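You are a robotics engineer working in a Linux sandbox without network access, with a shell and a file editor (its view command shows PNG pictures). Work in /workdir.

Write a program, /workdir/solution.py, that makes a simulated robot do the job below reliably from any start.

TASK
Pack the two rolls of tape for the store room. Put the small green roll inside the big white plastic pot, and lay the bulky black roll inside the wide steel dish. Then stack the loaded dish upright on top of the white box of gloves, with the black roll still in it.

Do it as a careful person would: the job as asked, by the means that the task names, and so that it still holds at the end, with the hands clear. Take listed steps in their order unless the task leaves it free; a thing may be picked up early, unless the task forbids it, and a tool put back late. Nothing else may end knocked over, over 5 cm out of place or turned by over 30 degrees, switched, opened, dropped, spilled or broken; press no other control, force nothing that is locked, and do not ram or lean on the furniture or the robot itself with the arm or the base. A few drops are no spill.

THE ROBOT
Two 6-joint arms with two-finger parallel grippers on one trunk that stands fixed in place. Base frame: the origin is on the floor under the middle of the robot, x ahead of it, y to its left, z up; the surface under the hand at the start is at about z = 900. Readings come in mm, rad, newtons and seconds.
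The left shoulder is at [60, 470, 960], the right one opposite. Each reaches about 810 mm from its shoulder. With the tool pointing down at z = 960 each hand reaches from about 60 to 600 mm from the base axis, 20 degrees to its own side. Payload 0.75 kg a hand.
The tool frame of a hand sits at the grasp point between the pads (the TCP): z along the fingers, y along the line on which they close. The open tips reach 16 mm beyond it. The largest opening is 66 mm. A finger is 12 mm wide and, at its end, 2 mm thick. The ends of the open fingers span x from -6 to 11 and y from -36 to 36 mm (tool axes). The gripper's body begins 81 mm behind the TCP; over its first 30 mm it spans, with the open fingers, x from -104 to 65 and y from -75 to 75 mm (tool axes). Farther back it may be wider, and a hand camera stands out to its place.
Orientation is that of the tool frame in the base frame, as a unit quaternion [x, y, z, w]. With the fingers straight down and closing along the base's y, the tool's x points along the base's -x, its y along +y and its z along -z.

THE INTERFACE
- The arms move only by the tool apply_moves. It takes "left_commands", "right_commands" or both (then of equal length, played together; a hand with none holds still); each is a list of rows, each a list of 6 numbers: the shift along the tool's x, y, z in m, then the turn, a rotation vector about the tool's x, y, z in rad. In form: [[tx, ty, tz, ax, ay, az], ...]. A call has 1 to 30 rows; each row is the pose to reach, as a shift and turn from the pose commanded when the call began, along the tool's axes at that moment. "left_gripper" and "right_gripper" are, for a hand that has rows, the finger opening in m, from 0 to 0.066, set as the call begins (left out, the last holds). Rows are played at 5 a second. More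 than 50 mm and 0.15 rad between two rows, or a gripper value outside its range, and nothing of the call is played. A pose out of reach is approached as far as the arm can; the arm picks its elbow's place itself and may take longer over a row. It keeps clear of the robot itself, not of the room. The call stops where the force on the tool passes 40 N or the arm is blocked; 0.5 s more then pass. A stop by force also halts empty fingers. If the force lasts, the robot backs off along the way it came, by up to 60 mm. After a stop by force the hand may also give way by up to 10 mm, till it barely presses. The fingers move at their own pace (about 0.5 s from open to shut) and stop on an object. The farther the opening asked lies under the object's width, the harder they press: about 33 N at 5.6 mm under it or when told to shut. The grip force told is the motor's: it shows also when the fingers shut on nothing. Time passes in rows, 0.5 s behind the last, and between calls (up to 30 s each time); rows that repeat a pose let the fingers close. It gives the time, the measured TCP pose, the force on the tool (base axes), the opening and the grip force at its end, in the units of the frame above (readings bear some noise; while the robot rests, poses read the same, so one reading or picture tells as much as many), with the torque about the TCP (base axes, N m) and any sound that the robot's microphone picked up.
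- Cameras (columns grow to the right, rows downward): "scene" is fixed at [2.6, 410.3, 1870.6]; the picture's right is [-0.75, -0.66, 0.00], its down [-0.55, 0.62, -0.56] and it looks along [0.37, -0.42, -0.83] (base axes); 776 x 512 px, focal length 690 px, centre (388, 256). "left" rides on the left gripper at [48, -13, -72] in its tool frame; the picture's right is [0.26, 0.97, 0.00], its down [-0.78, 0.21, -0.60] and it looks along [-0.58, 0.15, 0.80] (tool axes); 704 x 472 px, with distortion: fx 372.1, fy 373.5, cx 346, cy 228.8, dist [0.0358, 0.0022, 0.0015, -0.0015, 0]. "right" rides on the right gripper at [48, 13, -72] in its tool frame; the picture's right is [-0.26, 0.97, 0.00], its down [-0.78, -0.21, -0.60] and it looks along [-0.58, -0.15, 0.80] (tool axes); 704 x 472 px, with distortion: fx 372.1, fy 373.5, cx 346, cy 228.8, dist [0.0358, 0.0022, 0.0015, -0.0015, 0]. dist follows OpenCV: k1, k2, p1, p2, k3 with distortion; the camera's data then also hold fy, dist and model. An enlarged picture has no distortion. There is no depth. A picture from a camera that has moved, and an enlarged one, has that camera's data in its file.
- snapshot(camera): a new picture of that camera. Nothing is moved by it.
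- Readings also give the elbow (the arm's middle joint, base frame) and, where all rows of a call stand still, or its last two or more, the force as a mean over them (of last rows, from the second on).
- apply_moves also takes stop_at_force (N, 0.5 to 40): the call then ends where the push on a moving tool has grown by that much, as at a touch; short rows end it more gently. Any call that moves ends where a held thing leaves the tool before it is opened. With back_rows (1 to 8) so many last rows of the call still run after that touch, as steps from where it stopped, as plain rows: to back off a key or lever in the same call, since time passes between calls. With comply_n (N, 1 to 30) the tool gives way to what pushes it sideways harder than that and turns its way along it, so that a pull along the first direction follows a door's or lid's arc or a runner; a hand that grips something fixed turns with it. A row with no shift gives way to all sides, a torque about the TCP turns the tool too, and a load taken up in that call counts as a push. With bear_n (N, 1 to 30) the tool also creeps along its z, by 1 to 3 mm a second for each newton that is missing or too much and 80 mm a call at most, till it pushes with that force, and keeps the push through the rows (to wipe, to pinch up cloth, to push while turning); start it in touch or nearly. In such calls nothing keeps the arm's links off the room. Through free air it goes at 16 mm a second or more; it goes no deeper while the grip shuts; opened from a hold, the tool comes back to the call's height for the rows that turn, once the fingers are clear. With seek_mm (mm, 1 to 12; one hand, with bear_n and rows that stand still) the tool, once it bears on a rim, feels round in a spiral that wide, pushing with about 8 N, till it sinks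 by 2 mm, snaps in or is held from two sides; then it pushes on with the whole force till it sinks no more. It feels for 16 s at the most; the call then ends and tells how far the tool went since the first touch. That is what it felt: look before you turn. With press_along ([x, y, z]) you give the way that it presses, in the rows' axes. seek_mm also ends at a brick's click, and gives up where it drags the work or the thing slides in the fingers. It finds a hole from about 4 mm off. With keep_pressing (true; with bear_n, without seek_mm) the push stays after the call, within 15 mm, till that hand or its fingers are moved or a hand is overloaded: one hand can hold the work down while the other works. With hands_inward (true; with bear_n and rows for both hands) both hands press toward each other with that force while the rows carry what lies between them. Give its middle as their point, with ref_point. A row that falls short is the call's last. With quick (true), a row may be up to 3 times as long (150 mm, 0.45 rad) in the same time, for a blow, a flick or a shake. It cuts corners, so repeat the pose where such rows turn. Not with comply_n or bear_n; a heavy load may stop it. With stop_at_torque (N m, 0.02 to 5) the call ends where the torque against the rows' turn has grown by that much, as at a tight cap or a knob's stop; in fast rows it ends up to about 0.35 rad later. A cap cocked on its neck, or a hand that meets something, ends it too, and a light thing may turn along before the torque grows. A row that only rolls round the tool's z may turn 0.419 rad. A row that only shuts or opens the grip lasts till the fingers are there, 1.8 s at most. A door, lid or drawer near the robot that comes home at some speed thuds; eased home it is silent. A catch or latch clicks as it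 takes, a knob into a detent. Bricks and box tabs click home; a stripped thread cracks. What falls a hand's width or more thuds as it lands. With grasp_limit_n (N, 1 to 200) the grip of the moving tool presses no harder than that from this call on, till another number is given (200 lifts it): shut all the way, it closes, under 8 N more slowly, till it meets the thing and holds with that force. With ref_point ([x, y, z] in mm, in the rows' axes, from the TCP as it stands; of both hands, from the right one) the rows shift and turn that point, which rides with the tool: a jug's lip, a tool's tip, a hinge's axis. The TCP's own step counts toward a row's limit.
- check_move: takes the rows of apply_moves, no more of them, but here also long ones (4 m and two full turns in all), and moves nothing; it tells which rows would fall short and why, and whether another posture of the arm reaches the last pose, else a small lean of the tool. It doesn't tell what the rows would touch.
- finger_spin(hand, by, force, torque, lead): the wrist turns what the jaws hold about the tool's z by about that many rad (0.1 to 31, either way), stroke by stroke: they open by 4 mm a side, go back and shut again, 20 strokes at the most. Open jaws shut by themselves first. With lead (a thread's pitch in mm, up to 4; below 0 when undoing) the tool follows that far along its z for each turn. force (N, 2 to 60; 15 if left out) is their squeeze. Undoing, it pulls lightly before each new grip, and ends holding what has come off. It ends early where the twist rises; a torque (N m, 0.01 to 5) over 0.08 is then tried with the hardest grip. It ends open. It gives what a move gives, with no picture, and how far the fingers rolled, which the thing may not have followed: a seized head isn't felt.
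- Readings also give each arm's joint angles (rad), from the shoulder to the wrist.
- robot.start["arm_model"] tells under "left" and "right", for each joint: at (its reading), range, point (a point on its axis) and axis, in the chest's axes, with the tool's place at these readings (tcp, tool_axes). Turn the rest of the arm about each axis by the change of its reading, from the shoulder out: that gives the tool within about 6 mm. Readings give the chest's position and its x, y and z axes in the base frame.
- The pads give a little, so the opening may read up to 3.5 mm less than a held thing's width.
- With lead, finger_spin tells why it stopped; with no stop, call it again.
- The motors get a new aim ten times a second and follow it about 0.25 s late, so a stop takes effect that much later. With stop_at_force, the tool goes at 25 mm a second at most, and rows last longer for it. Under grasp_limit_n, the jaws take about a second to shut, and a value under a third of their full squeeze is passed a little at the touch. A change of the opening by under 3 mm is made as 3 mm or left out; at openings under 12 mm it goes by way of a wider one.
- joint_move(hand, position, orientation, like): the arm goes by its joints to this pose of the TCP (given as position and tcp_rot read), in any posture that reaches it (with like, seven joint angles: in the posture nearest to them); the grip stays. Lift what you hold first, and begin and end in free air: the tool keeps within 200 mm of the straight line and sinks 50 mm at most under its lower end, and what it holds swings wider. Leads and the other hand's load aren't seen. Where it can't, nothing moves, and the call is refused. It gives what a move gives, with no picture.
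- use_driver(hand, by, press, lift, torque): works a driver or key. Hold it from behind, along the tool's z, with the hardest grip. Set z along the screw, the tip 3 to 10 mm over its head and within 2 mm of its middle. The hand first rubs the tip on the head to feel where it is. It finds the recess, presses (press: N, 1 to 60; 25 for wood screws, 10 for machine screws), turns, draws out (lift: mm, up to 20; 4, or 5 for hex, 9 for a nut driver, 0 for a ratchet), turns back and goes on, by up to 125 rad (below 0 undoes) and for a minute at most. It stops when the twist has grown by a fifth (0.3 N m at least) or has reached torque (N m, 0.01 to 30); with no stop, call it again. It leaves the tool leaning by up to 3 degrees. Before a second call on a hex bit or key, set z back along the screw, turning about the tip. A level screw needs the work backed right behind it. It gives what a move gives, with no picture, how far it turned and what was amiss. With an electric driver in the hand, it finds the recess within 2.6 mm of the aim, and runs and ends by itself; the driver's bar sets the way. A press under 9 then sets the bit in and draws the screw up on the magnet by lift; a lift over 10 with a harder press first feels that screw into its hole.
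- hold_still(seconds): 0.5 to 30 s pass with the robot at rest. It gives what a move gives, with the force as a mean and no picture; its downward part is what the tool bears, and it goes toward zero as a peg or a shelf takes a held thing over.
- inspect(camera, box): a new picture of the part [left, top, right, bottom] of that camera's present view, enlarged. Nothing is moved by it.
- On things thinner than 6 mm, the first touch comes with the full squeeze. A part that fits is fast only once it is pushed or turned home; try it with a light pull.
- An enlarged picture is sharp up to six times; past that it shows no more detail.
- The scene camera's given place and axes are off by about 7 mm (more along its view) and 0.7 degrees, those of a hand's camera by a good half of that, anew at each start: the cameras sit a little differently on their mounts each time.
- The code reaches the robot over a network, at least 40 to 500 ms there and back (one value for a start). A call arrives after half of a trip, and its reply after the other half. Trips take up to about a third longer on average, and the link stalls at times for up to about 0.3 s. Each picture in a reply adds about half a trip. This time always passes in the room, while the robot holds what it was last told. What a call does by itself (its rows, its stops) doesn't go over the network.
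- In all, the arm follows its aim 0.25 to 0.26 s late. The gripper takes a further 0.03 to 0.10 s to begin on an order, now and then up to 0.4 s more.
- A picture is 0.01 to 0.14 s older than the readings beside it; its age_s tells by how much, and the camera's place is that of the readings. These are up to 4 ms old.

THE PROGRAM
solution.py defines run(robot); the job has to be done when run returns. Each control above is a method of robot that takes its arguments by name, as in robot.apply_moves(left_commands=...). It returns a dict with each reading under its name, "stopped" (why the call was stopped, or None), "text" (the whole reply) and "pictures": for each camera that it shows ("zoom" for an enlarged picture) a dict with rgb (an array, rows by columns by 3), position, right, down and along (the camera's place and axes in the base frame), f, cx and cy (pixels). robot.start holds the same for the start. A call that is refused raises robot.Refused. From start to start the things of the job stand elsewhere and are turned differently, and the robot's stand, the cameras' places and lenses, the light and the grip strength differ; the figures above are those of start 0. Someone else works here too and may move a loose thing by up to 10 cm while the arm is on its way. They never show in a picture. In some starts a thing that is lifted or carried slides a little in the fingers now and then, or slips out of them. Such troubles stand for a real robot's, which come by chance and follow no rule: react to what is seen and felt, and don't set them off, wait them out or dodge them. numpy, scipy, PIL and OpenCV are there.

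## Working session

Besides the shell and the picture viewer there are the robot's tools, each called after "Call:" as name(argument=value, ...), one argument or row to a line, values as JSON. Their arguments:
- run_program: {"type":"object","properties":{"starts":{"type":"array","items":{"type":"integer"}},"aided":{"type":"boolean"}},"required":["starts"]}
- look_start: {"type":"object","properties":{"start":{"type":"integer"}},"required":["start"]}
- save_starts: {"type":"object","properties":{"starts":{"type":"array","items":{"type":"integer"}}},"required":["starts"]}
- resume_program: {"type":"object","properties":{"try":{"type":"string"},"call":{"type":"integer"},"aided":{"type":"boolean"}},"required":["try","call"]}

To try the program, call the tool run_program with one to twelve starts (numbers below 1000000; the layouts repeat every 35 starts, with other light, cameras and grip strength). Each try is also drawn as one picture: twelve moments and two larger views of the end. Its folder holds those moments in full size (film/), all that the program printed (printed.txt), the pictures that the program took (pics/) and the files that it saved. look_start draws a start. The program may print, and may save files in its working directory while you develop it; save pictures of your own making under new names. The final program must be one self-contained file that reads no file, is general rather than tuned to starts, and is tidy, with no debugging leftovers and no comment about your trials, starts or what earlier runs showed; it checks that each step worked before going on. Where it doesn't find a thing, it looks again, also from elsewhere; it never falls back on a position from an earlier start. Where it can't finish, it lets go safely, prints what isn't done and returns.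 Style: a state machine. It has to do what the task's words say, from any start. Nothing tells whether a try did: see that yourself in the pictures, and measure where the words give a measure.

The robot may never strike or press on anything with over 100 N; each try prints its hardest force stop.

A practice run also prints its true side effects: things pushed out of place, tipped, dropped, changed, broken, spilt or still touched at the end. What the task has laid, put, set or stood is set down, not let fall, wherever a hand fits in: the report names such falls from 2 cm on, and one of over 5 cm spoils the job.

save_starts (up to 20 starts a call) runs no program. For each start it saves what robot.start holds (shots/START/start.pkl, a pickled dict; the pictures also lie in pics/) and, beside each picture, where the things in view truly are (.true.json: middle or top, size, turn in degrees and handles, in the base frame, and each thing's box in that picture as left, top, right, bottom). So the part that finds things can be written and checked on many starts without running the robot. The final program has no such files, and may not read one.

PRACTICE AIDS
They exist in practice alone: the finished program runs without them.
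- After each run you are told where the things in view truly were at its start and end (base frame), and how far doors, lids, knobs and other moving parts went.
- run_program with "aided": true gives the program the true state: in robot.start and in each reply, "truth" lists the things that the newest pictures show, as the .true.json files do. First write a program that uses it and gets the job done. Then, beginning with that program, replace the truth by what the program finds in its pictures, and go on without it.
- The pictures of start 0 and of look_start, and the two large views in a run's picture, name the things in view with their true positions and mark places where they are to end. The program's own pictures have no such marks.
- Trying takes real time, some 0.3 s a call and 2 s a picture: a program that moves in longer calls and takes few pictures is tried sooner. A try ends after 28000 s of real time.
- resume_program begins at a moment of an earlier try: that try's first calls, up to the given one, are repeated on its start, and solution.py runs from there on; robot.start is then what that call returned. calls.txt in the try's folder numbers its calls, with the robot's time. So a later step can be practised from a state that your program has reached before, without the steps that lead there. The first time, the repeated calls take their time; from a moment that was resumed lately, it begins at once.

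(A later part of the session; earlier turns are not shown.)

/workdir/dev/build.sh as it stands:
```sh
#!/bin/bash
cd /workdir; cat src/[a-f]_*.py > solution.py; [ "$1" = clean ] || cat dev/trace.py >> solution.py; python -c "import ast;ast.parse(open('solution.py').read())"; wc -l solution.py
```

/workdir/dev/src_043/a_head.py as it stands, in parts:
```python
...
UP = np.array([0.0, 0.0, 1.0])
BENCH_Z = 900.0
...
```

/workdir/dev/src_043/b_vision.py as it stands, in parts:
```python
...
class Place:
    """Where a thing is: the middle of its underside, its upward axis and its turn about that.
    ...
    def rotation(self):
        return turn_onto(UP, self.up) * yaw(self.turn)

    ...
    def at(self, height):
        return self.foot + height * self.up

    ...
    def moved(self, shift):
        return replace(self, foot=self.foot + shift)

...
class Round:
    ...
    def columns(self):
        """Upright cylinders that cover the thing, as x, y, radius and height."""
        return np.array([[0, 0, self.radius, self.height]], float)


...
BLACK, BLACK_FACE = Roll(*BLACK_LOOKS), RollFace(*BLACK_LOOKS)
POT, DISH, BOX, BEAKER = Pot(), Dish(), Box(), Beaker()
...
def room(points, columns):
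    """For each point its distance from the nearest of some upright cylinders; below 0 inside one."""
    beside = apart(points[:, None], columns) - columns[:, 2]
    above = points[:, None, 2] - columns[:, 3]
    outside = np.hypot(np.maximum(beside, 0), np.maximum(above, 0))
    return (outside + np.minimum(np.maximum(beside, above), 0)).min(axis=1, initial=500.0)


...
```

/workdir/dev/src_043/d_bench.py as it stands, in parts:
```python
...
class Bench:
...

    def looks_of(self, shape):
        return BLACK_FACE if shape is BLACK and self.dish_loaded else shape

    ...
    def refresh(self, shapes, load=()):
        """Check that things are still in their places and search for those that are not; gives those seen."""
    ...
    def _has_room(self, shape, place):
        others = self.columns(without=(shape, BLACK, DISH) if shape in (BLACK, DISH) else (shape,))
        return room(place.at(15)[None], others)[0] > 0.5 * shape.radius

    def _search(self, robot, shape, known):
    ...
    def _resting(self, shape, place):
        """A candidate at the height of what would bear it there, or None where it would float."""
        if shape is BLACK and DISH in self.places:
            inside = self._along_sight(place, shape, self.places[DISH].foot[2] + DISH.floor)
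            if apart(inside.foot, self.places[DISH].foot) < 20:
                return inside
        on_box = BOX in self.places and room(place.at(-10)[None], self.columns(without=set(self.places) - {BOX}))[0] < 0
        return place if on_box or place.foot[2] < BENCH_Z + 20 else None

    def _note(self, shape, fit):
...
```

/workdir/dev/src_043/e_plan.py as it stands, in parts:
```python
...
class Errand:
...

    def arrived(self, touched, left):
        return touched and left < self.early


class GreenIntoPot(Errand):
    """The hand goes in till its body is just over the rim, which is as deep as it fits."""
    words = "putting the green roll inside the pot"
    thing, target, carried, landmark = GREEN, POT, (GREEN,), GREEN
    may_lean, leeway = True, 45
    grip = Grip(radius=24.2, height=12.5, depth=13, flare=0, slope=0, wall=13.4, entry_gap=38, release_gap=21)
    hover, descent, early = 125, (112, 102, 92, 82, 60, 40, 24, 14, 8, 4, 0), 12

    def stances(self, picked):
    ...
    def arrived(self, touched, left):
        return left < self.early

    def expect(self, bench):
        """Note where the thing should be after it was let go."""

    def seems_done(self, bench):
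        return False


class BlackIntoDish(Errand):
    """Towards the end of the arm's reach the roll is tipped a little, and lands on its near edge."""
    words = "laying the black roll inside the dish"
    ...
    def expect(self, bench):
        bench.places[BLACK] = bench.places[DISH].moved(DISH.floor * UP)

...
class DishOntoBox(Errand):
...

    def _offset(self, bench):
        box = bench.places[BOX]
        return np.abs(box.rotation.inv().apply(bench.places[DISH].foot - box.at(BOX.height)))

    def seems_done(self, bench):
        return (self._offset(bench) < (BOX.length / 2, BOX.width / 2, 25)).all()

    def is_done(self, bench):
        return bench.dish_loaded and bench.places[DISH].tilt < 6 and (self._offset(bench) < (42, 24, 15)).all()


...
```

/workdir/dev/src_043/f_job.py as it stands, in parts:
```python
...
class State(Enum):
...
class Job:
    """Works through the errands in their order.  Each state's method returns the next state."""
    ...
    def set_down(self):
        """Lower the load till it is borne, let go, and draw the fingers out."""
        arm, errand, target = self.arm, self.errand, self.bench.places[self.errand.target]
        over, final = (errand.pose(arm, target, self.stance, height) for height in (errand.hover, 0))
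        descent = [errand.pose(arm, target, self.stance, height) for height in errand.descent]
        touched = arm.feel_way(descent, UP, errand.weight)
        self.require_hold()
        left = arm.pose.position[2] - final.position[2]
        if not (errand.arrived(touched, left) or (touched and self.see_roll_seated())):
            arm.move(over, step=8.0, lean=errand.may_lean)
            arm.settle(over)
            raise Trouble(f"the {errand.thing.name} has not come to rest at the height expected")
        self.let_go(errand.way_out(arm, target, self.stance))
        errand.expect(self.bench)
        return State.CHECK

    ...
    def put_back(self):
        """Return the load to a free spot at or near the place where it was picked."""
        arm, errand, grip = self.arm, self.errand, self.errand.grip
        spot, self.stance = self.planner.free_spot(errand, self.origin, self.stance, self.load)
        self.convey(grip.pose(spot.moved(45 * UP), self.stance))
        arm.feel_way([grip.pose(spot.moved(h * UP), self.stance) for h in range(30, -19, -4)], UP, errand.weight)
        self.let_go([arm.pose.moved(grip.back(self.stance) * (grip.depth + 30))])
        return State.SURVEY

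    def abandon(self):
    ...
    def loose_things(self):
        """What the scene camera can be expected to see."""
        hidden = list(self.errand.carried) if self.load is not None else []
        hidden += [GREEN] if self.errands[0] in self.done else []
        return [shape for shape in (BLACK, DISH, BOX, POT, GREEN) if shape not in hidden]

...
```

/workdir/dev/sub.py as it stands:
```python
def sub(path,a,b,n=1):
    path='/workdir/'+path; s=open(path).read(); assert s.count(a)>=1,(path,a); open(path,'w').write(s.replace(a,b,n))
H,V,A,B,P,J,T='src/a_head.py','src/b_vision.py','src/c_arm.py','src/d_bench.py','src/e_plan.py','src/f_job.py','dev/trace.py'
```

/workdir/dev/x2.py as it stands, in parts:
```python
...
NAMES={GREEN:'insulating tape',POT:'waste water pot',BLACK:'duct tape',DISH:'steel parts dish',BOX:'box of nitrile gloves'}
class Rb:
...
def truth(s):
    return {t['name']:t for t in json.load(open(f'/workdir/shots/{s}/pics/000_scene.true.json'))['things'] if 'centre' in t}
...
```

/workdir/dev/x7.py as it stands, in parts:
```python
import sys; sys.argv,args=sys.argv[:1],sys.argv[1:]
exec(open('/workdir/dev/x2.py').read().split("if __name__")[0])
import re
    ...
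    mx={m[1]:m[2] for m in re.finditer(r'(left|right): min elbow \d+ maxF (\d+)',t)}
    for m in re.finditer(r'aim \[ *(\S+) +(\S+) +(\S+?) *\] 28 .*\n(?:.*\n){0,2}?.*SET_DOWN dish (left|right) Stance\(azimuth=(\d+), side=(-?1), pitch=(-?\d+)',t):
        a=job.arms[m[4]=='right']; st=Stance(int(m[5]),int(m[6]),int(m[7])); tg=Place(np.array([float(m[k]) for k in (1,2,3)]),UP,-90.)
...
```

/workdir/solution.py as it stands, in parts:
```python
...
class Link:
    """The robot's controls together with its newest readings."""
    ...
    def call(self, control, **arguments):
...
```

```bash
cd /workdir && sed -n 60,190p runs/044_start32/trace.txt | grep -v " hand .* near " | cut -c1-260
```

```text
   [105] confirm dish [ 427.9 -103.7  902.9] tilt1.3 q0.88 o0.88 s0.52 aim [ 429.  -106.9  903. ] 8  TRUE [426.0, -112.0] z900.0 t0
   INJECT check
   [107] confirm dish [ 428.1 -107.9  901.4] tilt0.1 q0.86 o0.86 s0.48 aim [ 429.1 -111.1  901.6] 8  TRUE [426.0, -112.0] z900.0 t0
   INJECT check
[107] t153 PICK black roll right 
   plan 1 Stance(azimuth=225, side=1, pitch=0)
   plan 1 Stance(azimuth=210, side=-1, pitch=0)
   [116] last black roll [ 427.4 -110.6  915.4] tilt0.0 q1.00 o1.00 s0.43 d [0.1 0.7 0.5]
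   feel False 982:-0.5/7 973:-1.2/6 954:1.4/8 947:2.6/10 947:0.0/9 xy [0.3 0.2]
   gap 19.6 grip 33 [ 387.4 -137.6  945.9]
   hold gap 19.6 [ 384.5 -140.3  968.9]  TRUE [423.0, -117.0] z934.0 t1  TRUE [425.0, -115.0] z900.0 t0
[124] t181 CARRY black roll right Stance(azimuth=210, side=-1, pitch=0)
   [125] held [ 422.  -113.9  936.1] tilt2.3 q0.93 o1.00 s0.22 turn 0.5 d [-1.1  0.5  1.1]   TRUE [423.0, -117.0] z934.0 t1
   glance [25.  0.  0.]
   hold gap 19.4 [ 411.4 -132.9 1019.7]  TRUE [450.0, -109.0] z987.0 t2  TRUE [425.0, -115.0] z900.0 t0
[130] t186 AIM black roll right 
   [131] held [ 447.9 -103.5  990.1] tilt2.9 q0.92 o0.99 s0.21 turn 3.0 d [-3.4  2.5  1.9] USED  TRUE [450.0, -109.0] z987.0 t2
   [132] confirm dish [ 424.3 -109.9  902. ] tilt0.1 q0.73 o0.73 s0.25 aim [ 428.3 -108.   901.3] 28  TRUE [425.0, -115.0] z900.0 t0
   hold gap 19.4 [ 394.7 -135.8  994.1]  TRUE [433.0, -113.0] z958.0 t3  TRUE [425.0, -115.0] z900.0 t0
   tip 0.0 0.0
[135] t190 SET_DOWN black roll right Stance(azimuth=210, side=-1, pitch=0)
   feel True 995:3.2/2 985:-0.2/1 976:5.8/3 970:4.1/3 964:7.8/3 959:2.9/5 955:0.3/5 952:0.5/6 949:-0.0/6 946:2.7/5 943:4.5/18 xy [0.4 1.3]
   hold gap 19.4 [ 391.2 -135.2  947.1]  TRUE [430.0, -114.0] z913.0 t3  TRUE [425.0, -115.0] z900.0 t0
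   gap 28.3 grip 0 [ 390.3 -135.7  942.1]
[149] t209 CHECK black roll right 
   [152] confirm dish [ 421.5 -108.2  903.3] tilt0.7 q1.00 o1.00 s0.62 aim [ 425.9 -108.   903.1] 8  TRUE [425.0, -115.0] z900.0 t0
[152] t214 SURVEY black roll right 
   scene black roll [ 430.9 -109.2  917.2] tilt0.0 q0.82 o0.82 s1.00  TRUE [429.0, -114.0] z914.0 t0
   glass [[657.2 302.   37.  995. ]] [650.0, 300.0, 947.0]
[154] t218 PREVIEW dish right 
   shift [-4.9 -8.3  0. ]
[157] t226 PICK dish right 
   plan 55 Stance(azimuth=195, side=1, pitch=-46)
   [159] confirm dish [ 427.1 -110.9  901.5] tilt0.3 q0.85 o0.85 s0.40 aim [ 431.4 -111.   901.5] 8  TRUE [425.0, -115.0] z900.0 t0
   plan 55 Stance(azimuth=195, side=1, pitch=-46)
   [163] confirm dish [ 418.6 -113.8  896.3] tilt1.7 q0.40 o0.40 s0.10 aim [ 418.6 -115.3  896.3] 4  TRUE [425.0, -115.0] z900.0 t0
   [169] last black roll [ 426.2 -112.3  911.6] tilt0.1 q1.00 o1.00 s0.54 d [ 0.6  1.4 -1.1]
   feel False 959:7.3/5 950:1.4/6 939:-2.7/4 932:3.6/7 xy [1.1 0.6]
   gap 2.9 grip 33 [ 352.8 -131.1  929.5]
   hold gap 3.0 [ 354.  -129.6  970.5]  TRUE [426.0, -114.0] z934.0 t6  TRUE [640.0, -30.0] z900.0 t0
[179] t256 CARRY dish right Stance(azimuth=195, side=1, pitch=-46)
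   glance [  0. -25.   0.]
   STOP stopped in row 5 (right hand): the held thing left the tool; the commanded pose is now the measured one
While stacking the loaded dish on the box of gloves: the right arm was stopped: stopped in row 5 (right hand): the held thing left the tool; the commanded pose is now the measured one.
[182] t259 RECOVER dish right 
   gap 15.0 grip 0 [ 357.1 -127.1 1032.2]
[185] t265 SURVEY dish right 
   scene black roll [ 417.  -109.6  900. ] tilt0.0 q0.73 o0.73 s1.00  TRUE [412.0, -113.0] z914.0 t0
   scene dish [ 413.8 -107.2  900. ] tilt0.0 q0.95 o0.95 s0.75  TRUE [414.0, -114.0] z900.0 t0
   glass [[653.4 305.7  37.  995. ]] [650.0, 300.0, 947.0]
[191] t273 PREVIEW dish right 
   shift [ -4.8 -12.7   0. ]
[194] t283 PICK dish right 
   plan 54 Stance(azimuth=195, side=1, pitch=-46)
   [196] confirm dish [ 418.6 -110.4  901.7] tilt0.4 q0.91 o0.91 s0.44 aim [ 416.7 -110.1  901.6] 8  TRUE [414.0, -114.0] z900.0 t0
   plan 51 Stance(azimuth=195, side=1, pitch=-46)
   [200] confirm dish [ 408.4 -113.4  896.4] tilt1.5 q0.33 o0.33 s0.09 aim [ 408.9 -114.4  896.4] 4  TRUE [414.0, -114.0] z900.0 t0
   [202] last black roll [ 409.8 -110.2  911.5] tilt0.2 q1.00 o1.00 s0.60 d [ 0.5  2.3 -1. ]
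   feel False 959:-0.4/5 950:-0.6/6 939:1.2/6 932:3.4/10 932:-1.8/6 xy [ 0.2 -0.2]
   gap 4.6 grip 33 [ 343.  -129.3  930.9]
   hold gap 4.6 [ 341.5 -129.1  968.5]  TRUE [413.0, -114.0] z933.0 t3  TRUE [640.0, -30.0] z900.0 t0
[215] t311 CARRY dish right Stance(azimuth=195, side=1, pitch=-46)
   glance [  0. -25.   0.]
   hold gap 4.4 [ 566.5  -53.4 1055.8]  TRUE [639.0, -76.0] z1016.0 t3  TRUE [640.0, -30.0] z900.0 t0
[220] t318 AIM dish right 
   [221] confirm box of gloves [635.3 -25.7 904.9] tilt0.4 q0.97 o0.97 s0.29 aim [639.8 -28.  902.8] 28  TRUE [640.0, -30.0] z900.0 t0
   [222] elbow 56 F 35
   hold gap 4.4 [ 564.2  -29.9 1045.4]  TRUE [637.0, -52.0] z1006.0 t1  TRUE [640.0, -30.0] z900.0 t0
[223] t320 SET_DOWN dish right Stance(azimuth=165, side=1, pitch=-46)
   feel True 1036:2.5/-8(999,t1) 1029:2.8/-2(991,t3) 1023:2.4/2(984,t4) 1018:-6.0/-11(969,t5) 1014:-0.5/-6(971,t5) 1011:-0.6/3(969,t4) 1008:-3.3/4(967,t1) 1005:-0.8/4(967,t1) 1002:1.1/5(967,t1) 999:3.7/8(967,t2) 999:3.5/4(968,t3) 996:5.7/3(968,t4) 993:8.0/8(96
   hold gap 3.0 [ 563.5  -28.6 1000.3]  TRUE [636.0, -48.0] z959.0 t6  TRUE [640.0, -30.0] z900.0 t0
   gap 15.0 grip 0 [ 563.7  -28.2 1001.7]
[258] t347 CHECK dish right 
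   [261] confirm dish [629.1 -45.2 973.4] tilt2.1 q0.53 o0.53 s0.16 aim [632.4 -47.1 973.1] 8  TRUE [627.0, -53.0] z966.0 t0
   [263] confirm dish [629.2 -46.3 973.5] tilt2.3 q0.86 o0.86 s0.33 aim [633.4 -47.6 972.9] 8  TRUE [627.0, -53.0] z966.0 t0
   INJECT check
   [265] confirm dish [628.9 -49.2 968.3] tilt0.3 q0.50 o0.50 s0.19 aim [631.1 -52.1 968.3] 8  TRUE [627.0, -53.0] z966.0 t0
   INJECT check
[265] t356 PICK dish right 
   plan 45 Stance(azimuth=165, side=-1, pitch=46)
   [267] confirm dish [623.6 -48.5 969.8] tilt0.5 q0.98 o0.98 s0.39 aim [627.5 -49.8 969.3] 8  TRUE [627.0, -53.0] z966.0 t0
   plan 42 Stance(azimuth=165, side=-1, pitch=46)
   [271] confirm dish [621.5 -50.6 969.3] tilt0.9 q0.91 o0.91 s0.45 aim [621.4 -50.7 969. ] 4  TRUE [627.0, -53.0] z966.0 t0
   [277] last black roll [626.4 -51.  983.5] tilt0.0 q1.00 o1.00 s0.47 d [ 0.2 -0.   0.1]
   feel False 1027:6.7/2 1018:7.8/5 1007:1.0/6 1000:-0.6/5 xy [0.8 0.4]
   gap 4.6 grip 33 [555.8 -36.6 998.7]
   hold gap 4.9 [ 555.6  -36.5 1021.2]  TRUE [626.0, -55.0] z976.0 t5  TRUE [630.0, -35.0] z900.0 t0
[285] t387 CARRY dish right Stance(azimuth=165, side=-1, pitch=46)
   glance [  0. -25.  30.]
   STOP stopped in row 7 (right hand): the force on the tool passed its limit at 40 N (the readings are from after the stop); the commanded pose is now the measured one
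While stacking the loaded dish on the box of gloves: the right arm was stopped: stopped in row 7 (right hand): the force on the tool passed its limit at 40 N (the readings are from after the stop); the commanded pose is now the measured one.
[288] t389 RECOVER dish right 
[289] t392 PUT_BACK dish right 
   hold gap 4.9 [ 557.7  -35.6 1034.1]  TRUE [628.0, -54.0] z988.0 t5  TRUE [630.0, -35.0] z900.0 t0
   [294] elbow 67 F 34
   STOP stopped in row 3 (right hand): the force on the tool passed its limit at 40 N (the readings are from after the stop); the commanded pose is now the measured one
While stacking the loaded dish on the box of gloves: the right arm was stopped: stopped in row 3 (right hand): the force on the tool passed its limit at 40 N (the readings are from after the stop); the commanded pose is now the measured one.
[296] t397 RECOVER dish right 
[297] t399 PUT_BACK dish right 
   hold gap 5.1 [ 554.3  -34.2 1030.4]  TRUE [625.0, -52.0] z985.0 t5  TRUE [630.0, -35.0] z900.0 t0
   STOP stopped in row 3 (right hand): the force on the tool passed its limit at 40 N (the readings are from after the stop); the commanded pose is now the measured one
While stacking the loaded dish on the box of gloves: the right arm was stopped: stopped in row 3 (right hand): the force on the tool passed its limit at 40 N (the readings are from after the stop); the commanded pose is now the measured one.
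[304] t405 RECOVER dish right 
[305] t407 PUT_BACK dish right 
   hold gap 5.1 [ 555.1  -36.9 1027.7]  TRUE [625.0, -56.0] z981.0 t5  TRUE [630.0, -35.0] z900.0 t0
   [310] elbow 66 F 34
   [312] elbow 67 F 39
   [314] elbow 67 F 38
   STOP stopped in row 2 (right hand): the force on the tool passed its limit at 40 N (the readings are from after the stop); the commanded pose is now the measured one
While stacking the loaded dish on the box of gloves: the right arm was stopped: stopped in row 2 (right hand): the force on the tool passed its limit at 40 N (the readings are from after the stop); the commanded pose is now the measured one.
[316] t416 RECOVER dish right 
[317] t418 PUT_BACK dish right 
   hold gap 5.1 [ 554.6  -36.4 1029.9]  TRUE [625.0, -55.0] z984.0 t5  TRUE [630.0, -35.0] z900.0 t0
   [328] elbow 69 F 40
```

```bash
cd /workdir && ls runs/044_start32 runs/044_start32/film; sed -n 280,312p runs/044_start32/calls.txt | cut -c1-250; grep -h "SET_DOWN dish" runs/03[56]_*/trace.txt runs/028_*/trace.txt | sed 's/.*SET_DOWN//' | sort | uniq -c | sort -k3,3 -k5
```

```text
runs/044_start32:
calls.txt
film
film.png
pics
printed.txt
solution.py
trace.txt

runs/044_start32/film:
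00_0s.png
01_230s.png
02_335s.png
03_393s.png
04_421s.png
05_429s.png
06_435s.png
07_507s.png
08_702s.png
09_888s.png
10_1003s.png
11_1109s.png
280 379.1 s apply_moves
281 380.3 s apply_moves
282 382.3 s apply_moves
283 384.6 s apply_moves
284 386.6 s apply_moves
285 386.7 s snapshot
286 386.9 s snapshot
287 387.2 s snapshot
288 389.4 s apply_moves
289 391.6 s hold_still
290 393.1 s apply_moves
291 393.2 s snapshot
292 394.5 s apply_moves
293 394.6 s snapshot
294 395.9 s apply_moves
295 396.0 s snapshot
296 397.1 s apply_moves
297 399.3 s hold_still
298 401.1 s apply_moves
299 401.2 s snapshot
300 402.3 s apply_moves
301 402.4 s snapshot
302 403.7 s apply_moves
303 403.9 s snapshot
304 405.2 s apply_moves
305 407.3 s hold_still
306 409.2 s apply_moves
307 409.3 s snapshot
308 410.8 s apply_moves
309 410.9 s snapshot
310 412.2 s apply_moves
311 412.3 s snapshot
312 413.4 s apply_moves
      1  dish left Stance(azimuth=150, side=-1, pitch=-12)
      1  dish left Stance(azimuth=150, side=-1, pitch=-24)
      1  dish left Stance(azimuth=210, side=-1, pitch=-36)
      2  dish left Stance(azimuth=195, side=-1, pitch=-36)
      3  dish left Stance(azimuth=180, side=-1, pitch=-36)
      1  dish left Stance(azimuth=150, side=-1, pitch=0)
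      1  dish left Stance(azimuth=165, side=-1, pitch=0)
      2  dish left Stance(azimuth=120, side=-1, pitch=0)
      2  dish left Stance(azimuth=135, side=-1, pitch=0)
      1  dish left Stance(azimuth=90, side=-1, pitch=12)
      2  dish left Stance(azimuth=105, side=-1, pitch=12)
      1  dish left Stance(azimuth=105, side=-1, pitch=24)
      2  dish left Stance(azimuth=105, side=-1, pitch=36)
      1  dish left Stance(azimuth=120, side=1, pitch=-24)
      1  dish left Stance(azimuth=105, side=1, pitch=-36)
      1  dish left Stance(azimuth=150, side=1, pitch=0)
      1  dish left Stance(azimuth=165, side=1, pitch=12)
      1  dish left Stance(azimuth=195, side=1, pitch=36)
      1  dish right Stance(azimuth=255, side=-1, pitch=-24)
      5  dish right Stance(azimuth=195, side=-1, pitch=24)
      1  dish right Stance(azimuth=180, side=-1, pitch=36)
      1  dish right Stance(azimuth=165, side=1, pitch=-46)
      1  dish right Stance(azimuth=180, side=1, pitch=-46)
      1  dish right Stance(azimuth=240, side=1, pitch=12)
      1  dish right Stance(azimuth=255, side=1, pitch=24)
```

View /workdir/runs/044_start32/film/03_393s.png

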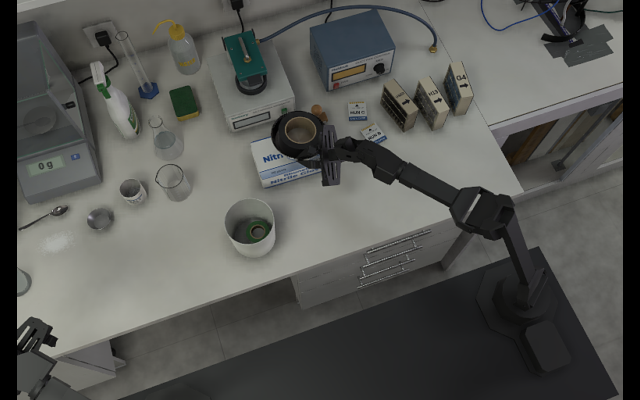

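```bash
cd /workdir && cat src/[a-f]_*.py > solution.py && cat >> solution.py <<'EOF'

np.set_printoptions(suppress=True,precision=1,linewidth=200)
def run(robot):
    link=Link(robot)
    r=robot.start
    print([k for k in r])
    def show(r): print(np.array(r['right_position']),'F',np.array(r['right_ft_force']),'T',np.round(r['right_wrist_torque'],2).tolist(),'J',np.degrees(r['right_joint angles']),r.get('stopped'))
    show(r)
    R=Rot.from_quat(r['right_tcp_rot'])
    def mv(d,turn=(0,0,0),n=4):
        global_R=Rot.from_quat(link.readings['right_tcp_rot'])
        rows=[[*map(float,global_R.inv().apply(np.array(d)*k/n/1000)),*map(float,global_R.inv().apply(np.radians(turn)*k/n))] for k in range(1,n+1)]
        r=link.call('apply_moves',right_commands=rows); print(d,turn,end=' '); show(r)
    mv((0,0,20)); mv((0,0,20)); mv((0,0,20)); mv((0,-15,0)); mv((0,15,0)); mv((15,0,0)); mv((-15,0,0)); mv((0,0,0),(0,0,10)); mv((0,0,0),(0,0,10)); mv((0,0,0),(0,0,-10)); mv((0,0,0),(0,0,-10)); mv((0,0,-20)); mv((0,0,-20))
EOF
```

```text
(no output)
```

Call:
resume_program(
  try="044_start32",
  call=284,
  aided=true,
)

```text
start 32: the program ran to its end; ended at 406 s after 13 calls; force stops 4, the hardest at 40 N; side effects: parts dish is still touched; duct tape is still touched; picture: runs/045_start32/film.png
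truly, at the start (base frame, mm): insulating tape middle [515.0, 291.0, 909.0], turned 73.0 degrees; waste water pot middle [445.0, 140.0, 965.0], turned -71.0 degrees; duct tape middle [415.0, -318.0, 924.0], turned -78.0 degrees; parts dish top [426.0, -112.0, 914.0], turned -100.0 degrees; steel parts dish middle [426.0, -112.0, 921.0], turned -100.0 degrees; box of nitrile gloves middle [640.0, -30.0, 933.0], turned -90.0 degrees; absolute filter middle [645.0, -460.0, 950.0], turned -86.0 degrees; weighing dish middle [630.0, 515.0, 912.0], turned -90.0 degrees; coarse filter middle [665.0, -555.0, 950.0], turned -99.0 degrees; spare jar middle [530.0, 750.0, 939.0], turned -90.0 degrees; clogged filter middle [670.0, -370.0, 950.0], turned -77.0 degrees; salt pot middle [670.0, 410.0, 930.0], turned -90.0 degrees; beaker middle [650.0, 300.0, 947.0], turned -90.0 degrees
truly, at the end (base frame, mm): insulating tape middle [451.0, 126.0, 913.0], turned 60.0 degrees; waste water pot middle [445.0, 140.0, 965.0], turned -70.0 degrees; duct tape middle [631.0, -29.0, 1008.0], turned -95.0 degrees; parts dish top [631.0, -27.0, 984.0], turned -130.0 degrees; steel parts dish middle [631.0, -27.0, 991.0], turned -130.0 degrees; box of nitrile gloves middle [630.0, -34.0, 933.0], turned -91.0 degrees; generator switch middle [764.0, -54.0, 951.0], turned to -12.0 degrees (shut -12.0, open 12.0); rubber stamp middle [730.0, -140.0, 939.0], turned -90.0 degrees; memory card middle [630.0, -280.0, 902.0], turned -78.0 degrees; generator jar middle [855.0, 10.0, 1039.0], turned -90.0 degrees; memory card middle [720.0, -265.0, 902.0], turned -107.0 degrees; top drawer middle [577.0, -250.0, 777.0], slid to 0.0 (shut 0.0, open 475.0); aerosol generator middle [875.0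, 10.0, 988.0], turned -90.0 degrees; fan switch middle [804.0, -228.0, 936.0], turned to -12.0 degrees (shut -12.0, open 12.0); generator head middle [874.0, 10.0, 1091.0], turned to -0.0 degrees (shut 0.0, open 100.0); beaker middle [650.0, 300.0, 947.0], turned -90.0 degrees
truly, parts that move: cleaner spray trigger turns from 0 (shut) to 20 (open) degrees: -0 at the start, -0 to -0 on the way, -0 at the end; lab balance tare button slides from 0 (shut) to 2 (open) mm: -0 at the start, -0 to -0 on the way, -0 at the end; generator switch turns from -12 (shut) to 12 (open) degrees: -12 at the start, -12 to -12 on the way, -12 at the end; top drawer slides from 0 (shut) to 475 (open) mm: 0 at the start, 0 to 0 on the way, 0 at the end; fan switch turns from -12 (shut) to 12 (open) degrees: -12 at the start, -12 to -12 on the way, -12 at the end; fan speed dial turns from -120 (shut) to 120 (open) degrees: -120 at the start, -120 to -120 on the way, -120 at the end; second drawer slides from 0 (shut) to 475 (open) mm: 0 at the start, 0 to 0 on the way, 0 at the end; generator head turns from 0 (shut) to 100 (open) degrees: -0 at the start, -0 to -0 on the way, -0 at the end
6  -0.3 -15.9] T [0.38, 0.02, -0.1] J [ 37.7  32.    0.   64.9  20.4  34.8 120.4] None
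(0, 0, 20) (0, 0, 0) [ 556.   -36.1 1037.2] F [  2.8   1.6 -15.8] T [0.35, 0.03, -0.13] J [ 37.7  31.9   0.   61.9  18.8  38.1 122.4] None
(0, 0, 20) (0, 0, 0) [ 556.3  -35.9 1058.8] F [  9.    7.7 -11.1] T [0.07, 0.43, 0.02] J [ 37.7  31.7   0.   58.   17.3  41.6 124.2] None
(0, 0, 20) (0, 0, 0) [ 555.7  -36.5 1074.2] F [  4.9   2.9 -15.9] T [0.38, 0.02, -0.11] J [ 37.7  31.6   0.   55.3  16.4  44.4 125.3] None
(0, -15, 0) (0, 0, 0) [ 555.7  -39.5 1066.7] F [-11.8  -9.3  -7.3] T [0.29, 0.1, -0.1] J [ 37.4  31.6   0.   56.3  16.9  44.3 125.5] stopped in row 3 (right hand): the force on the tool passed its limit at 40 N (the readings are from after the stop); the commanded pose is now the measured one
(0, 15, 0) (0, 0, 0) [ 554.3  -25.  1067.1] F [-25.1 -21.5 -15.7] T [0.41, 0.02, -0.08] J [ 38.8  33.8   0.   52.6  15.   45.6 128. ] None
(15, 0, 0) (0, 0, 0) [ 567.4  -22.  1067. ] F [-28.1 -20.3 -15.6] T [0.27, -0.02, -0.08] J [ 38.2  37.6   0.   45.8  15.1  48.7 127.9] None
(-15, 0, 0) (0, 0, 0) [ 560.5  -21.5 1029.5] F [-6.6 -4.9 -5. ] T [0.27, 0.17, -0.04] J [ 38.7  37.8   0.   51.   15.   46.6 128.6] stopped in row 4 (right hand): the force on the tool passed its limit at 40 N (the readings are from after the stop); the commanded pose is now the measured one
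(0, 0, 0) (0, 0, 10) [ 559.7  -22.3 1027.7] F [-28.8 -19.3 -13.2] T [0.14, -0.03, -0.27] J [ 36.2  40.4   0.   46.4  24.6  53.  114.9] None
(0, 0, 0) (0, 0, 10) [ 560.1  -22.5 1027.5] F [ 2.3  1.3 -0.2] T [0.24, 0.14, -0.14] J [ 34.1  46.2   0.   35.6  30.3  63.4 105.9] stopped in row 4 (right hand): the force on the tool passed its limit at 40 N (the readings are from after the stop); the commanded pose is now the measured one
(0, 0, 0) (0, 0, -10) [ 558.9  -22.3 1000.6] F [-28.  -18.5  -9.4] T [0.09, -0.22, -0.24] J [ 35.3  44.5   0.   42.8  27.3  57.8 110.6] stopped in row 4 (right hand): the force on the tool passed its limit at 40 N (the readings are from after the stop); the commanded pose is now the measured one
(0, 0, 0) (0, 0, -10) [560.5 -17.1 999.3] F [24.7 18.9  8.6] T [-0.1, 0.46, 0.25] J [ 37.4  42.2   0.   47.7  21.3  50.6 121.6] None
(0, 0, -20) (0, 0, 0) [559.3 -17.4 998. ] F [16.3 13.4 14.7] T [-0.56, 0.37, 0.05] J [ 37.5  40.7   0.   51.3  22.3  47.1 120.1] None
(0, 0, -20) (0, 0, 0) [559.  -16.5 996.2] F [11.5  9.8 19.6] T [-0.68, 0.36, -0.02] J [ 37.5  39.8   0.   54.   23.7  43.9 118.2] None
```

```bash
cd /workdir && for d in runs/02[5-9]_* runs/03*_* runs/04[0-4]_*; do s=${d##*start}; m=$(grep -h "min elbow" $d/trace.txt 2>/dev/null | awk '{if($6>m){m=$6;e=$4}}END{print m, e}'); st=$(grep -c "passed its limit" $d/trace.txt 2>/dev/null); echo "$m L$((s%35)) $d stops=$st"; done | sort -rn | head -30
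```

```text
40 56 L32 runs/044_start32 stops=8
33 60 L28 runs/036_start4228 stops=0
33 60 L23 runs/043_start4223 stops=0
32 64 L19 runs/043_start19 stops=0
32 62 L12 runs/030_start12 stops=0
32 61 L16 runs/043_start16 stops=0
32 59 L9 runs/035_start4209 stops=0
32 59 L30 runs/030_start4230 stops=0
32 59 L12 runs/035_start4212 stops=0
32 57 L32 runs/036_start4232 stops=0
32 54 L8 runs/028_start4208 stops=0
32 54 L22 runs/036_start4222 stops=0
31 65 L13 runs/035_start4213 stops=0
31 63 L23 runs/025_start3033 stops=0
31 63 L19 runs/025_start3029 stops=0
31 63 L17 runs/035_start4217 stops=0
31 61 L8 runs/044_start8 stops=0
31 61 L16 runs/035_start4216 stops=0
31 61 L10 runs/043_start10 stops=0
31 61 L10 runs/035_start4210 stops=0
31 60 L30 runs/028_start4230 stops=0
31 60 L21 runs/036_start4221 stops=0
31 58 L8 runs/043_start8 stops=0
31 58 L26 runs/044_start26 stops=0
31 58 L26 runs/028_start4226 stops=0
31 53 L8 runs/030_start4208 stops=2
30 65 L19 runs/035_start4219 stops=0
30 64 L23 runs/030_start58 stops=0
30 62 L33 runs/036_start4233 stops=0
30 61 L10 runs/025_start3020 stops=0
```

```bash
cd /workdir && grep -n "def room" -A12 src/b_vision.py && grep -n "class Box" -A40 src/b_vision.py | head -70 && cat dev/x2.py
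```

```text
491:def room(points, columns):
492-    """For each point its distance from the nearest of some upright cylinders; below 0 inside one."""
493-    beside = apart(points[:, None], columns) - columns[:, 2]
494-    above = points[:, None, 2] - columns[:, 3]
495-    outside = np.hypot(np.maximum(beside, 0), np.maximum(above, 0))
496-    return (outside + np.minimum(np.maximum(beside, above), 0)).min(axis=1, initial=500.0)
497-
498-
499-# ---------------------------------------------------------------------- the hand in its camera
500-
501-def finger_point(side, gap, x, y, z):
502-    """A point of one finger in the tool frame; y counts outward from the inner face of its tip."""
503-    return np.array([x, side * (gap / 2 + y), z])
309:class Box:
310-    """White, with blue print and a light blue band on its top and a dark strip round its foot."""
311-    name = "box of gloves"
312-    length, width, height = 213.0, 120.0, 66.0
313-    radius = 60.0
314-    turns, turn_play = np.arange(0.0, 360.0, 5.0), (-4.0, 0.0, 4.0)
315-    hull = np.array([(x, y, z) for x in (-107, 107) for y in (-61, 61) for z in (0, 66)], float)
316-    columns = np.array([(x, y, 33, 66) for x in (-81, -27, 27, 81) for y in (-33, 33)], float)
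317-
318-    def _row(self, y, half=100.0, count=14):
319-        return np.array([(x, y, self.height) for x in np.linspace(-half, half, count)])
320-
321-    def _sides_facing(self, eye):
322-        return [y for y in (-self.width / 2, self.width / 2) if eye[1] * np.sign(y) > 0.25 * eye[2]]
323-
324-    def edges(self, eye):
325-        x, y, z = self.length / 2, self.width / 2, self.height
326-        across, along = np.array([0.0, 1, 0]), np.array([1.0, 0, 0])
327-        lines = [(y - 2.5, "light", -1), (-35.5, "light", 1), (-y, "warm", -1)]
328-        return ([segment((-x, at, z), (x, at, z), across, channel, sign, 24) for at, channel, sign in lines]
329-                + [segment((s * x, -y, z), (s * x, y, z), s * along, "light", 0, 14) for s in (-1, 1)]
330-                + [segment((s * x, -y, z), (s * x, -37, z), s * along, "warm", 1, 5) for s in (-1, 1)]
331-                + [segment((s * 85, -13, z), (s * 85, 0, z), s * along, "warm", 1, 5) for s in (-1, 1)]
332-                + [segment((-x, at, 7), (x, at, 7), UP, "light", 1, 16) for at in self._sides_facing(eye)])
333-
334-    def patches(self, eye):
335-        blank = np.vstack([self._row(-28.0), self._row(33.0), self._row(10.0, count=10)])
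336-        margins = np.vstack([self._row(y, half, count=2) for y in (-9, -1) for half in (92, 99)])
337-        return [Patch(np.vstack([self._row(-44.0, count=6), self._row(-55.0, count=7)]), "warm", -9, -0.07),
338-                Patch(self._row(-5.0, 82.0, count=19), "warm", -9, -0.15, 0.45),
339-                Patch(blank, "warm", -0.17, 0.08), Patch(blank, "light", -0.35, 9),
340-                Patch(margins, "warm", -0.17, 0.08, 0.9)]
341-
342-
343-GREEN = Roll("green roll", 31.0, 20.5, 17.3, 19.0, ("green", 1), ("green", -1), ("green", 0.16, 9))
344-BLACK_LOOKS = ("black roll", 57.5, 41.0, 38.0, 48.0, ("warm", -1), ("light", 1), ("light", -9, -0.55))
345-BLACK, BLACK_FACE = Roll(*BLACK_LOOKS), RollFace(*BLACK_LOOKS)
346-POT, DISH, BOX, BEAKER = Pot(), Dish(), Box(), Beaker()
347-
348-
349-# ----------------------------------------------------------------------------------- fitting
import pickle,json,sys,glob,time,os
exec(''.join(open(f).read() for f in sorted(glob.glob('/workdir/src/[a-f]_*.py'))))
cv2.setNumThreads(1)
np.set_printoptions(suppress=True,precision=0,linewidth=200)
NAMES={GREEN:'insulating tape',POT:'waste water pot',BLACK:'duct tape',DISH:'steel parts dish',BOX:'box of nitrile gloves'}
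class Rb:
    class Refused(Exception): pass
    def __init__(s,n): s.start=pickle.load(open(f'/workdir/shots/{n}/start.pkl','rb'))
    def snapshot(s,camera): return {'pictures':s.start['pictures']}
    def inspect(s,camera,box):
        return {'pictures':{'zoom':s.start['pictures']['scene']}}
def truth(s):
    return {t['name']:t for t in json.load(open(f'/workdir/shots/{s}/pics/000_scene.true.json'))['things'] if 'centre' in t}
def one(s):
    job=Job(Rb(s)); b=job.bench; T=truth(s)
    b.refresh(job.loose_things()); out=[]
    for sh,n in NAMES.items():
        p=b.places.get(sh)
        if n not in T: out.append('%s hidden%s'%(sh.name[:5],' FALSE' if p else ''))
        elif not p: out.append('%s MISS'%sh.name[:5])
        elif apart(p.foot,T[n]['centre'])>40: out.append('%s WRONG q%.2f'%(sh.name[:5],p.quality))
        elif p.quality<.0: out.append('%s q%.2f'%(sh.name[:5],p.quality))
    return s,out
if __name__=='__main__':
    from multiprocessing import Pool
    S=[int(a) for a in sys.argv[1:]] or sorted(map(int,os.listdir('/workdir/shots')))
    with Pool(2) as P:
        for s,o in P.imap(one,S):
            if o: print(s,s%35,'; '.join(o),flush=True)
```

```bash
cd /workdir && python - <<'EOF'
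import sys; sys.path.insert(0,'/workdir/dev')
from sub import *
sub(B,'''    def looks_of(self, shape):''','''    def on_box(self, place, along, across, rise):
        """Tells whether a place lies within some distances of the middle of the box's top."""
        box = self.places.get(BOX)
        return bool(box and (abs(box.rotation.inv().apply(place.foot - box.at(BOX.height))) < (along, across, rise)).all())

    def looks_of(self, shape):''')
sub(B,'''        return bool(box and (abs(box.rotation.inv().apply(place.foot - box.at(BOX.height))) < (along, across, rise)).all())
''','''        offset = box.rotation.inv().apply(place.foot - box.at(BOX.height)) if box else np.inf
        return (np.abs(offset) < (along, across, rise)).all()
''')
sub(B,'''        others = self.columns(without=(shape, BLACK, DISH) if shape in (BLACK, DISH) else (shape,))
        return room(place.at(15)[None], others)[0] > 0.5 * shape.radius
''','''        """Tells whether a candidate keeps clear of the known things on its own level."""
        apart_in_height = [s for s, p in self.places.items() if abs(p.foot[2] - place.foot[2]) > 40]
        others = self.columns(without=(shape, *apart_in_height, *(BLACK, DISH) * (shape in (BLACK, DISH))))
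        return room(place.at(15)[None], others)[0] > 0.5 * shape.radius
''')
sub(B,'''        on_box = BOX in self.places and room(place.at(-10)[None], self.columns(without=set(self.places) - {BOX}))[0] < 0
        return place if on_box or place.foot[2] < BENCH_Z + 20 else None
''','''        borne = place.foot[2] < BENCH_Z + 20 or self.on_box(place, BOX.length / 2 - 20, BOX.width / 2 - 20, 25)
        return place if borne else None
''')
sub(P,'''    def _offset(self, bench):
        box = bench.places[BOX]
        return np.abs(box.rotation.inv().apply(bench.places[DISH].foot - box.at(BOX.height)))

    def seems_done(self, bench):
        return (self._offset(bench) < (BOX.length / 2, BOX.width / 2, 25)).all()

    def is_done(self, bench):
        return bench.dish_loaded and bench.places[DISH].tilt < 6 and (self._offset(bench) < (42, 24, 15)).all()
''','''    def seems_done(self, bench):
        return bench.on_box(bench.places[DISH], BOX.length / 2, BOX.width / 2, 25)

    def is_done(self, bench):
        return bench.dish_loaded and bench.places[DISH].tilt < 6 and bench.on_box(bench.places[DISH], 42, 24, 15)
''')
# one way of noting where things were left
sub(P,'''    def arrived(self, touched, left):
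        return touched and left < self.early

''','''    def arrived(self, touched, left):
        return touched and left < self.early

    def left_at(self, bench, place):
        """Note where the carried things should be after they were let go."""
        for shape in self.carried:
            bench.places[shape] = place if shape is self.thing else place.moved(DISH.floor * UP)

    def delivered(self, bench):
        self.left_at(bench, Place(bench.places[self.target].foot + self.rest * UP, UP))

''')
sub(P,'''    def expect(self, bench):
        """Note where the thing should be after it was let go."""
''','''    def delivered(self, bench):
        """The pot hides the roll from the scene camera, so its place is not noted."""
''')
sub(P,'''    def expect(self, bench):
        bench.places[BLACK] = bench.places[DISH].moved(DISH.floor * UP)

''','')
sub(P,'''    def expect(self, bench):
        bench.places[DISH] = Place(bench.places[BOX].at(BOX.height), UP)
        bench.places[BLACK] = bench.places[DISH].moved(DISH.floor * UP)

''','')
sub(J,'errand.expect(self.bench)','errand.delivered(self.bench)')
sub(J,'''(grip.depth + 30))])
        return State.SURVEY''','''(grip.depth + 30))])
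        errand.left_at(self.bench, spot)
        return State.SURVEY''')
EOF
diff -r dev/src_043 src; awk 'length>120' src/*.py; sed -n '/^class Place/,/^class /p' src/b_vision.py | head -70
```

```text
diff -r dev/src_043/d_bench.py src/d_bench.py
27a28,33
>     def on_box(self, place, along, across, rise):
>         """Tells whether a place lies within some distances of the middle of the box's top."""
>         box = self.places.get(BOX)
>         offset = box.rotation.inv().apply(place.foot - box.at(BOX.height)) if box else np.inf
>         return (np.abs(offset) < (along, across, rise)).all()
> 
148c154,156
<         others = self.columns(without=(shape, BLACK, DISH) if shape in (BLACK, DISH) else (shape,))
---
>         """Tells whether a candidate keeps clear of the known things on its own level."""
>         apart_in_height = [s for s, p in self.places.items() if abs(p.foot[2] - place.foot[2]) > 40]
>         others = self.columns(without=(shape, *apart_in_height, *(BLACK, DISH) * (shape in (BLACK, DISH))))
188,189c196,197
<         on_box = BOX in self.places and room(place.at(-10)[None], self.columns(without=set(self.places) - {BOX}))[0] < 0
<         return place if on_box or place.foot[2] < BENCH_Z + 20 else None
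---
>         borne = place.foot[2] < BENCH_Z + 20 or self.on_box(place, BOX.length / 2 - 20, BOX.width / 2 - 20, 25)
>         return place if borne else None
diff -r dev/src_043/e_plan.py src/e_plan.py
99a100,107
>     def left_at(self, bench, place):
>         """Note where the carried things should be after they were let go."""
>         for shape in self.carried:
>             bench.places[shape] = place if shape is self.thing else place.moved(DISH.floor * UP)
> 
>     def delivered(self, bench):
>         self.left_at(bench, Place(bench.places[self.target].foot + self.rest * UP, UP))
> 
138,139c146,147
<     def expect(self, bench):
<         """Note where the thing should be after it was let go."""
---
>     def delivered(self, bench):
>         """The pot hides the roll from the scene camera, so its place is not noted."""
166,168d173
<     def expect(self, bench):
<         bench.places[BLACK] = bench.places[DISH].moved(DISH.floor * UP)
< 
200,207d204
<     def expect(self, bench):
<         bench.places[DISH] = Place(bench.places[BOX].at(BOX.height), UP)
<         bench.places[BLACK] = bench.places[DISH].moved(DISH.floor * UP)
< 
<     def _offset(self, bench):
<         box = bench.places[BOX]
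<         return np.abs(box.rotation.inv().apply(bench.places[DISH].foot - box.at(BOX.height)))
< 
209c206
<         return (self._offset(bench) < (BOX.length / 2, BOX.width / 2, 25)).all()
---
>         return bench.on_box(bench.places[DISH], BOX.length / 2, BOX.width / 2, 25)
212c209
<         return bench.dish_loaded and bench.places[DISH].tilt < 6 and (self._offset(bench) < (42, 24, 15)).all()
---
>         return bench.dish_loaded and bench.places[DISH].tilt < 6 and bench.on_box(bench.places[DISH], 42, 24, 15)
diff -r dev/src_043/f_job.py src/f_job.py
198c198
<         errand.expect(self.bench)
---
>         errand.delivered(self.bench)
230a231
>         errand.left_at(self.bench, spot)
class Place:
    """Where a thing is: the middle of its underside, its upward axis and its turn about that.

    A place from a picture also tells the share of the thing's edges in view (seen), the share of
    those that were found (outline), and that share weighted by the match of its colours (quality).
    """
    foot: np.ndarray
    up: np.ndarray
    turn: float = 0.0
    seen: float = 1.0
    outline: float = 0.0
    quality: float = 0.0

    @property
    def rotation(self):
        return turn_onto(UP, self.up) * yaw(self.turn)

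    @property
    def tilt(self):
        return angle_between(self.up, UP)

    def at(self, height):
        return self.foot + height * self.up

    def to_base(self, points):
        return self.rotation.apply(points) + self.foot

    def moved(self, shift):
        return replace(self, foot=self.foot + shift)

    def standing_at(self, height):
        return self.moved((height - self.foot[2]) * UP)

    def swung(self, turn, about):
        return replace(self, foot=about + turn.apply(self.foot - about), up=turn.apply(self.up))


SPOKES = heading(np.arange(0.0, 360.0, 5.0))


def circle(radius, height, channel, sign, keep=slice(None)):
    spokes = SPOKES[keep]
    return Edge(radius * spokes + height * UP, np.cross(UP, spokes), spokes, channel, sign)


def segment(a, b, normal, channel, sign, count):
    a, b = np.array(a, float), np.array(b, float)
    points = a + np.linspace(0.08, 0.92, count)[:, None] * (b - a)
    return Edge(points, np.tile(unit(b - a), (count, 1)), np.tile(normal, (count, 1)), channel, sign)


def ring(radius, height):
    return radius * SPOKES[::3] + height * UP


def flanks(eye, low, high, channel, sign, count):
    """The two straight outlines of a cone between the (radius, height) pairs low and high."""
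    slope = (high[0] - low[0]) / (high[1] - low[1])
    cosine = (low[0] + slope * (eye[2] - low[1])) / max(np.hypot(eye[0], eye[1]), 1e-6)
    if abs(cosine) > 0.9:
        return []
    spokes = heading(bearing(eye) + np.degrees(np.arccos(cosine)) * np.array([-1, 1]))
    return [segment(low[0] * s + low[1] * UP, high[0] * s + high[1] * UP, s, channel, sign, count) for s in spokes]


def through_opening(eye, radius, height, opening, top):
    """Which points of a circle inside a vessel can be seen through its opening."""
    points = radius * SPOKES + height * UP
    crossing = points + (eye - points) * (top - height) / max(eye[2] - height, 1.0)
    return np.hypot(crossing[:, 0], crossing[:, 1]) < opening
```

```bash
cd /workdir && python - <<'EOF'
import sys; sys.path.insert(0,'/workdir/dev')
from sub import *
sub(B,'''        apart_in_height = [s for s, p in self.places.items() if abs(p.foot[2] - place.foot[2]) > 40]
        others = self.columns(without=(shape, *apart_in_height, *(BLACK, DISH) * (shape in (BLACK, DISH))))
        return room(place.at(15)[None], others)[0] > 0.5 * shape.radius
''','''        nested = (BLACK, DISH) if shape in (BLACK, DISH) else (shape,)
        stacked = [s for s, p in self.places.items() if abs(p.foot[2] - place.foot[2]) > 40]
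        return room(place.at(15)[None], self.columns(without=(*nested, *stacked)))[0] > 0.5 * shape.radius
''')
EOF
export OMP_NUM_THREADS=1 OPENBLAS_NUM_THREADS=1; cat dev/inj_early.py; time python dev/x2.py $(seq 20000 20040)
```

```text
_inj=set()
def _arr(cls):
    f=cls.arrived
    def g(self,touched,left):
        if self not in _inj:
            _inj.add(self); _S['deny']=True; print('   INJECT early'); return False
        return f(self,touched,left)
    cls.arrived=g
_arr(Errand); _arr(GreenIntoPot)
_osr=Job.see_roll_seated
Job.see_roll_seated=lambda s:False if _S.pop('deny',False) else _osr(s)
20006 21 green MISS
20010 25 dish MISS
20011 26 box o MISS
20015 30 dish WRONG q0.83
20018 33 green MISS; box o MISS
20019 34 green MISS
20022 2 pot MISS; dish WRONG q0.70
20023 3 green MISS
20025 5 green WRONG q0.95
20026 6 green MISS
20027 7 green MISS; dish MISS
20029 9 green MISS
20034 14 pot WRONG q0.62; dish MISS
20037 17 black MISS
real	2m50.447s
user	5m28.048s
sys	0m4.303s
```

```bash
cd /workdir && export OMP_NUM_THREADS=1 OPENBLAS_NUM_THREADS=1; sed 's#/workdir/src/#/workdir/dev/src_043/#' dev/x2.py > dev/x2old.py; python dev/x2old.py 20006 20010 20011 20015 20018 20022 20025 20034 20037; cat > /tmp/q.py <<'EOF'
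import sys; sys.argv=sys.argv[:1]
exec(open('/workdir/dev/x2.py').read().split("if __name__")[0])
for s in (20015,20025,20022):
    job=Job(Rb(s)); b=job.bench; T=truth(s); b.refresh(job.loose_things())
    for sh,n in NAMES.items():
        p=b.places.get(sh); print(s,sh.name,p and (p.foot,round(p.quality,2),round(p.seen,2)),T.get(n,{}).get('centre'))
EOF
python /tmp/q.py
```

```text
20006 21 green MISS
20010 25 dish MISS
20011 26 box o MISS
20015 30 dish WRONG q0.83
20018 33 green MISS; box o MISS
20022 2 pot MISS; dish WRONG q0.70
20025 5 green WRONG q0.95
20034 14 pot WRONG q0.62; dish MISS
20037 17 black MISS
20015 green roll (array([383., 351., 900.]), np.float64(0.98), np.float64(1.0)) [388.0, 360.0, 909.0]
20015 pot (array([343., 186., 900.]), np.float64(0.72), np.float64(1.0)) [348.0, 199.0, 965.0]
20015 black roll (array([ 382., -206.,  900.]), np.float64(0.81), np.float64(1.0)) [384.0, -182.0, 924.0]
20015 dish (array([ 667., -477.,  900.]), np.float64(0.83), np.float64(1.0)) [390.0, 20.0, 921.0]
20015 box of gloves (array([535., 111., 900.]), np.float64(0.89), np.float64(1.0)) [540.0, 120.0, 933.0]
20025 green roll (array([668., 202., 900.]), np.float64(0.95), np.float64(1.0)) [639.0, 170.0, 909.0]
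20025 pot (array([325., 174., 900.]), np.float64(0.89), np.float64(1.0)) [306.0, 145.0, 965.0]
20025 black roll (array([ 359., -335.,  900.]), np.float64(0.78), np.float64(0.58)) [349.0, -350.0, 924.0]
20025 dish (array([324., -31., 900.]), np.float64(0.91), np.float64(1.0)) [308.0, -55.0, 921.0]
20025 box of gloves (array([561.,  -4., 900.]), np.float64(0.82), np.float64(1.0)) [540.0, -30.0, 933.0]
20022 green roll (array([450., 296., 900.]), np.float64(0.86), np.float64(1.0)) [435.0, 306.0, 909.0]
20022 pot None [289.0, 227.0, 965.0]
20022 black roll (array([ 327., -332.,  900.]), np.float64(0.88), np.float64(1.0)) [315.0, -313.0, 924.0]
20022 dish (array([331., 144., 900.]), np.float64(0.7), np.float64(0.38)) [311.0, -38.0, 921.0]
20022 box of gloves (array([556.,  57., 900.]), np.float64(0.98), np.float64(0.78)) [540.0, 70.0, 933.0]
```

View /workdir/shots/20015/pics/000_scene.png

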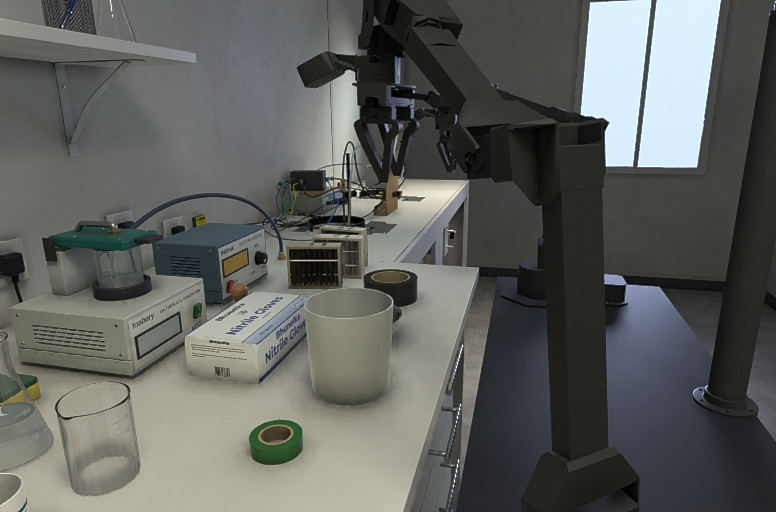

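```bash
cd /workdir && dev/build.sh
```

```text
2078 solution.py
```

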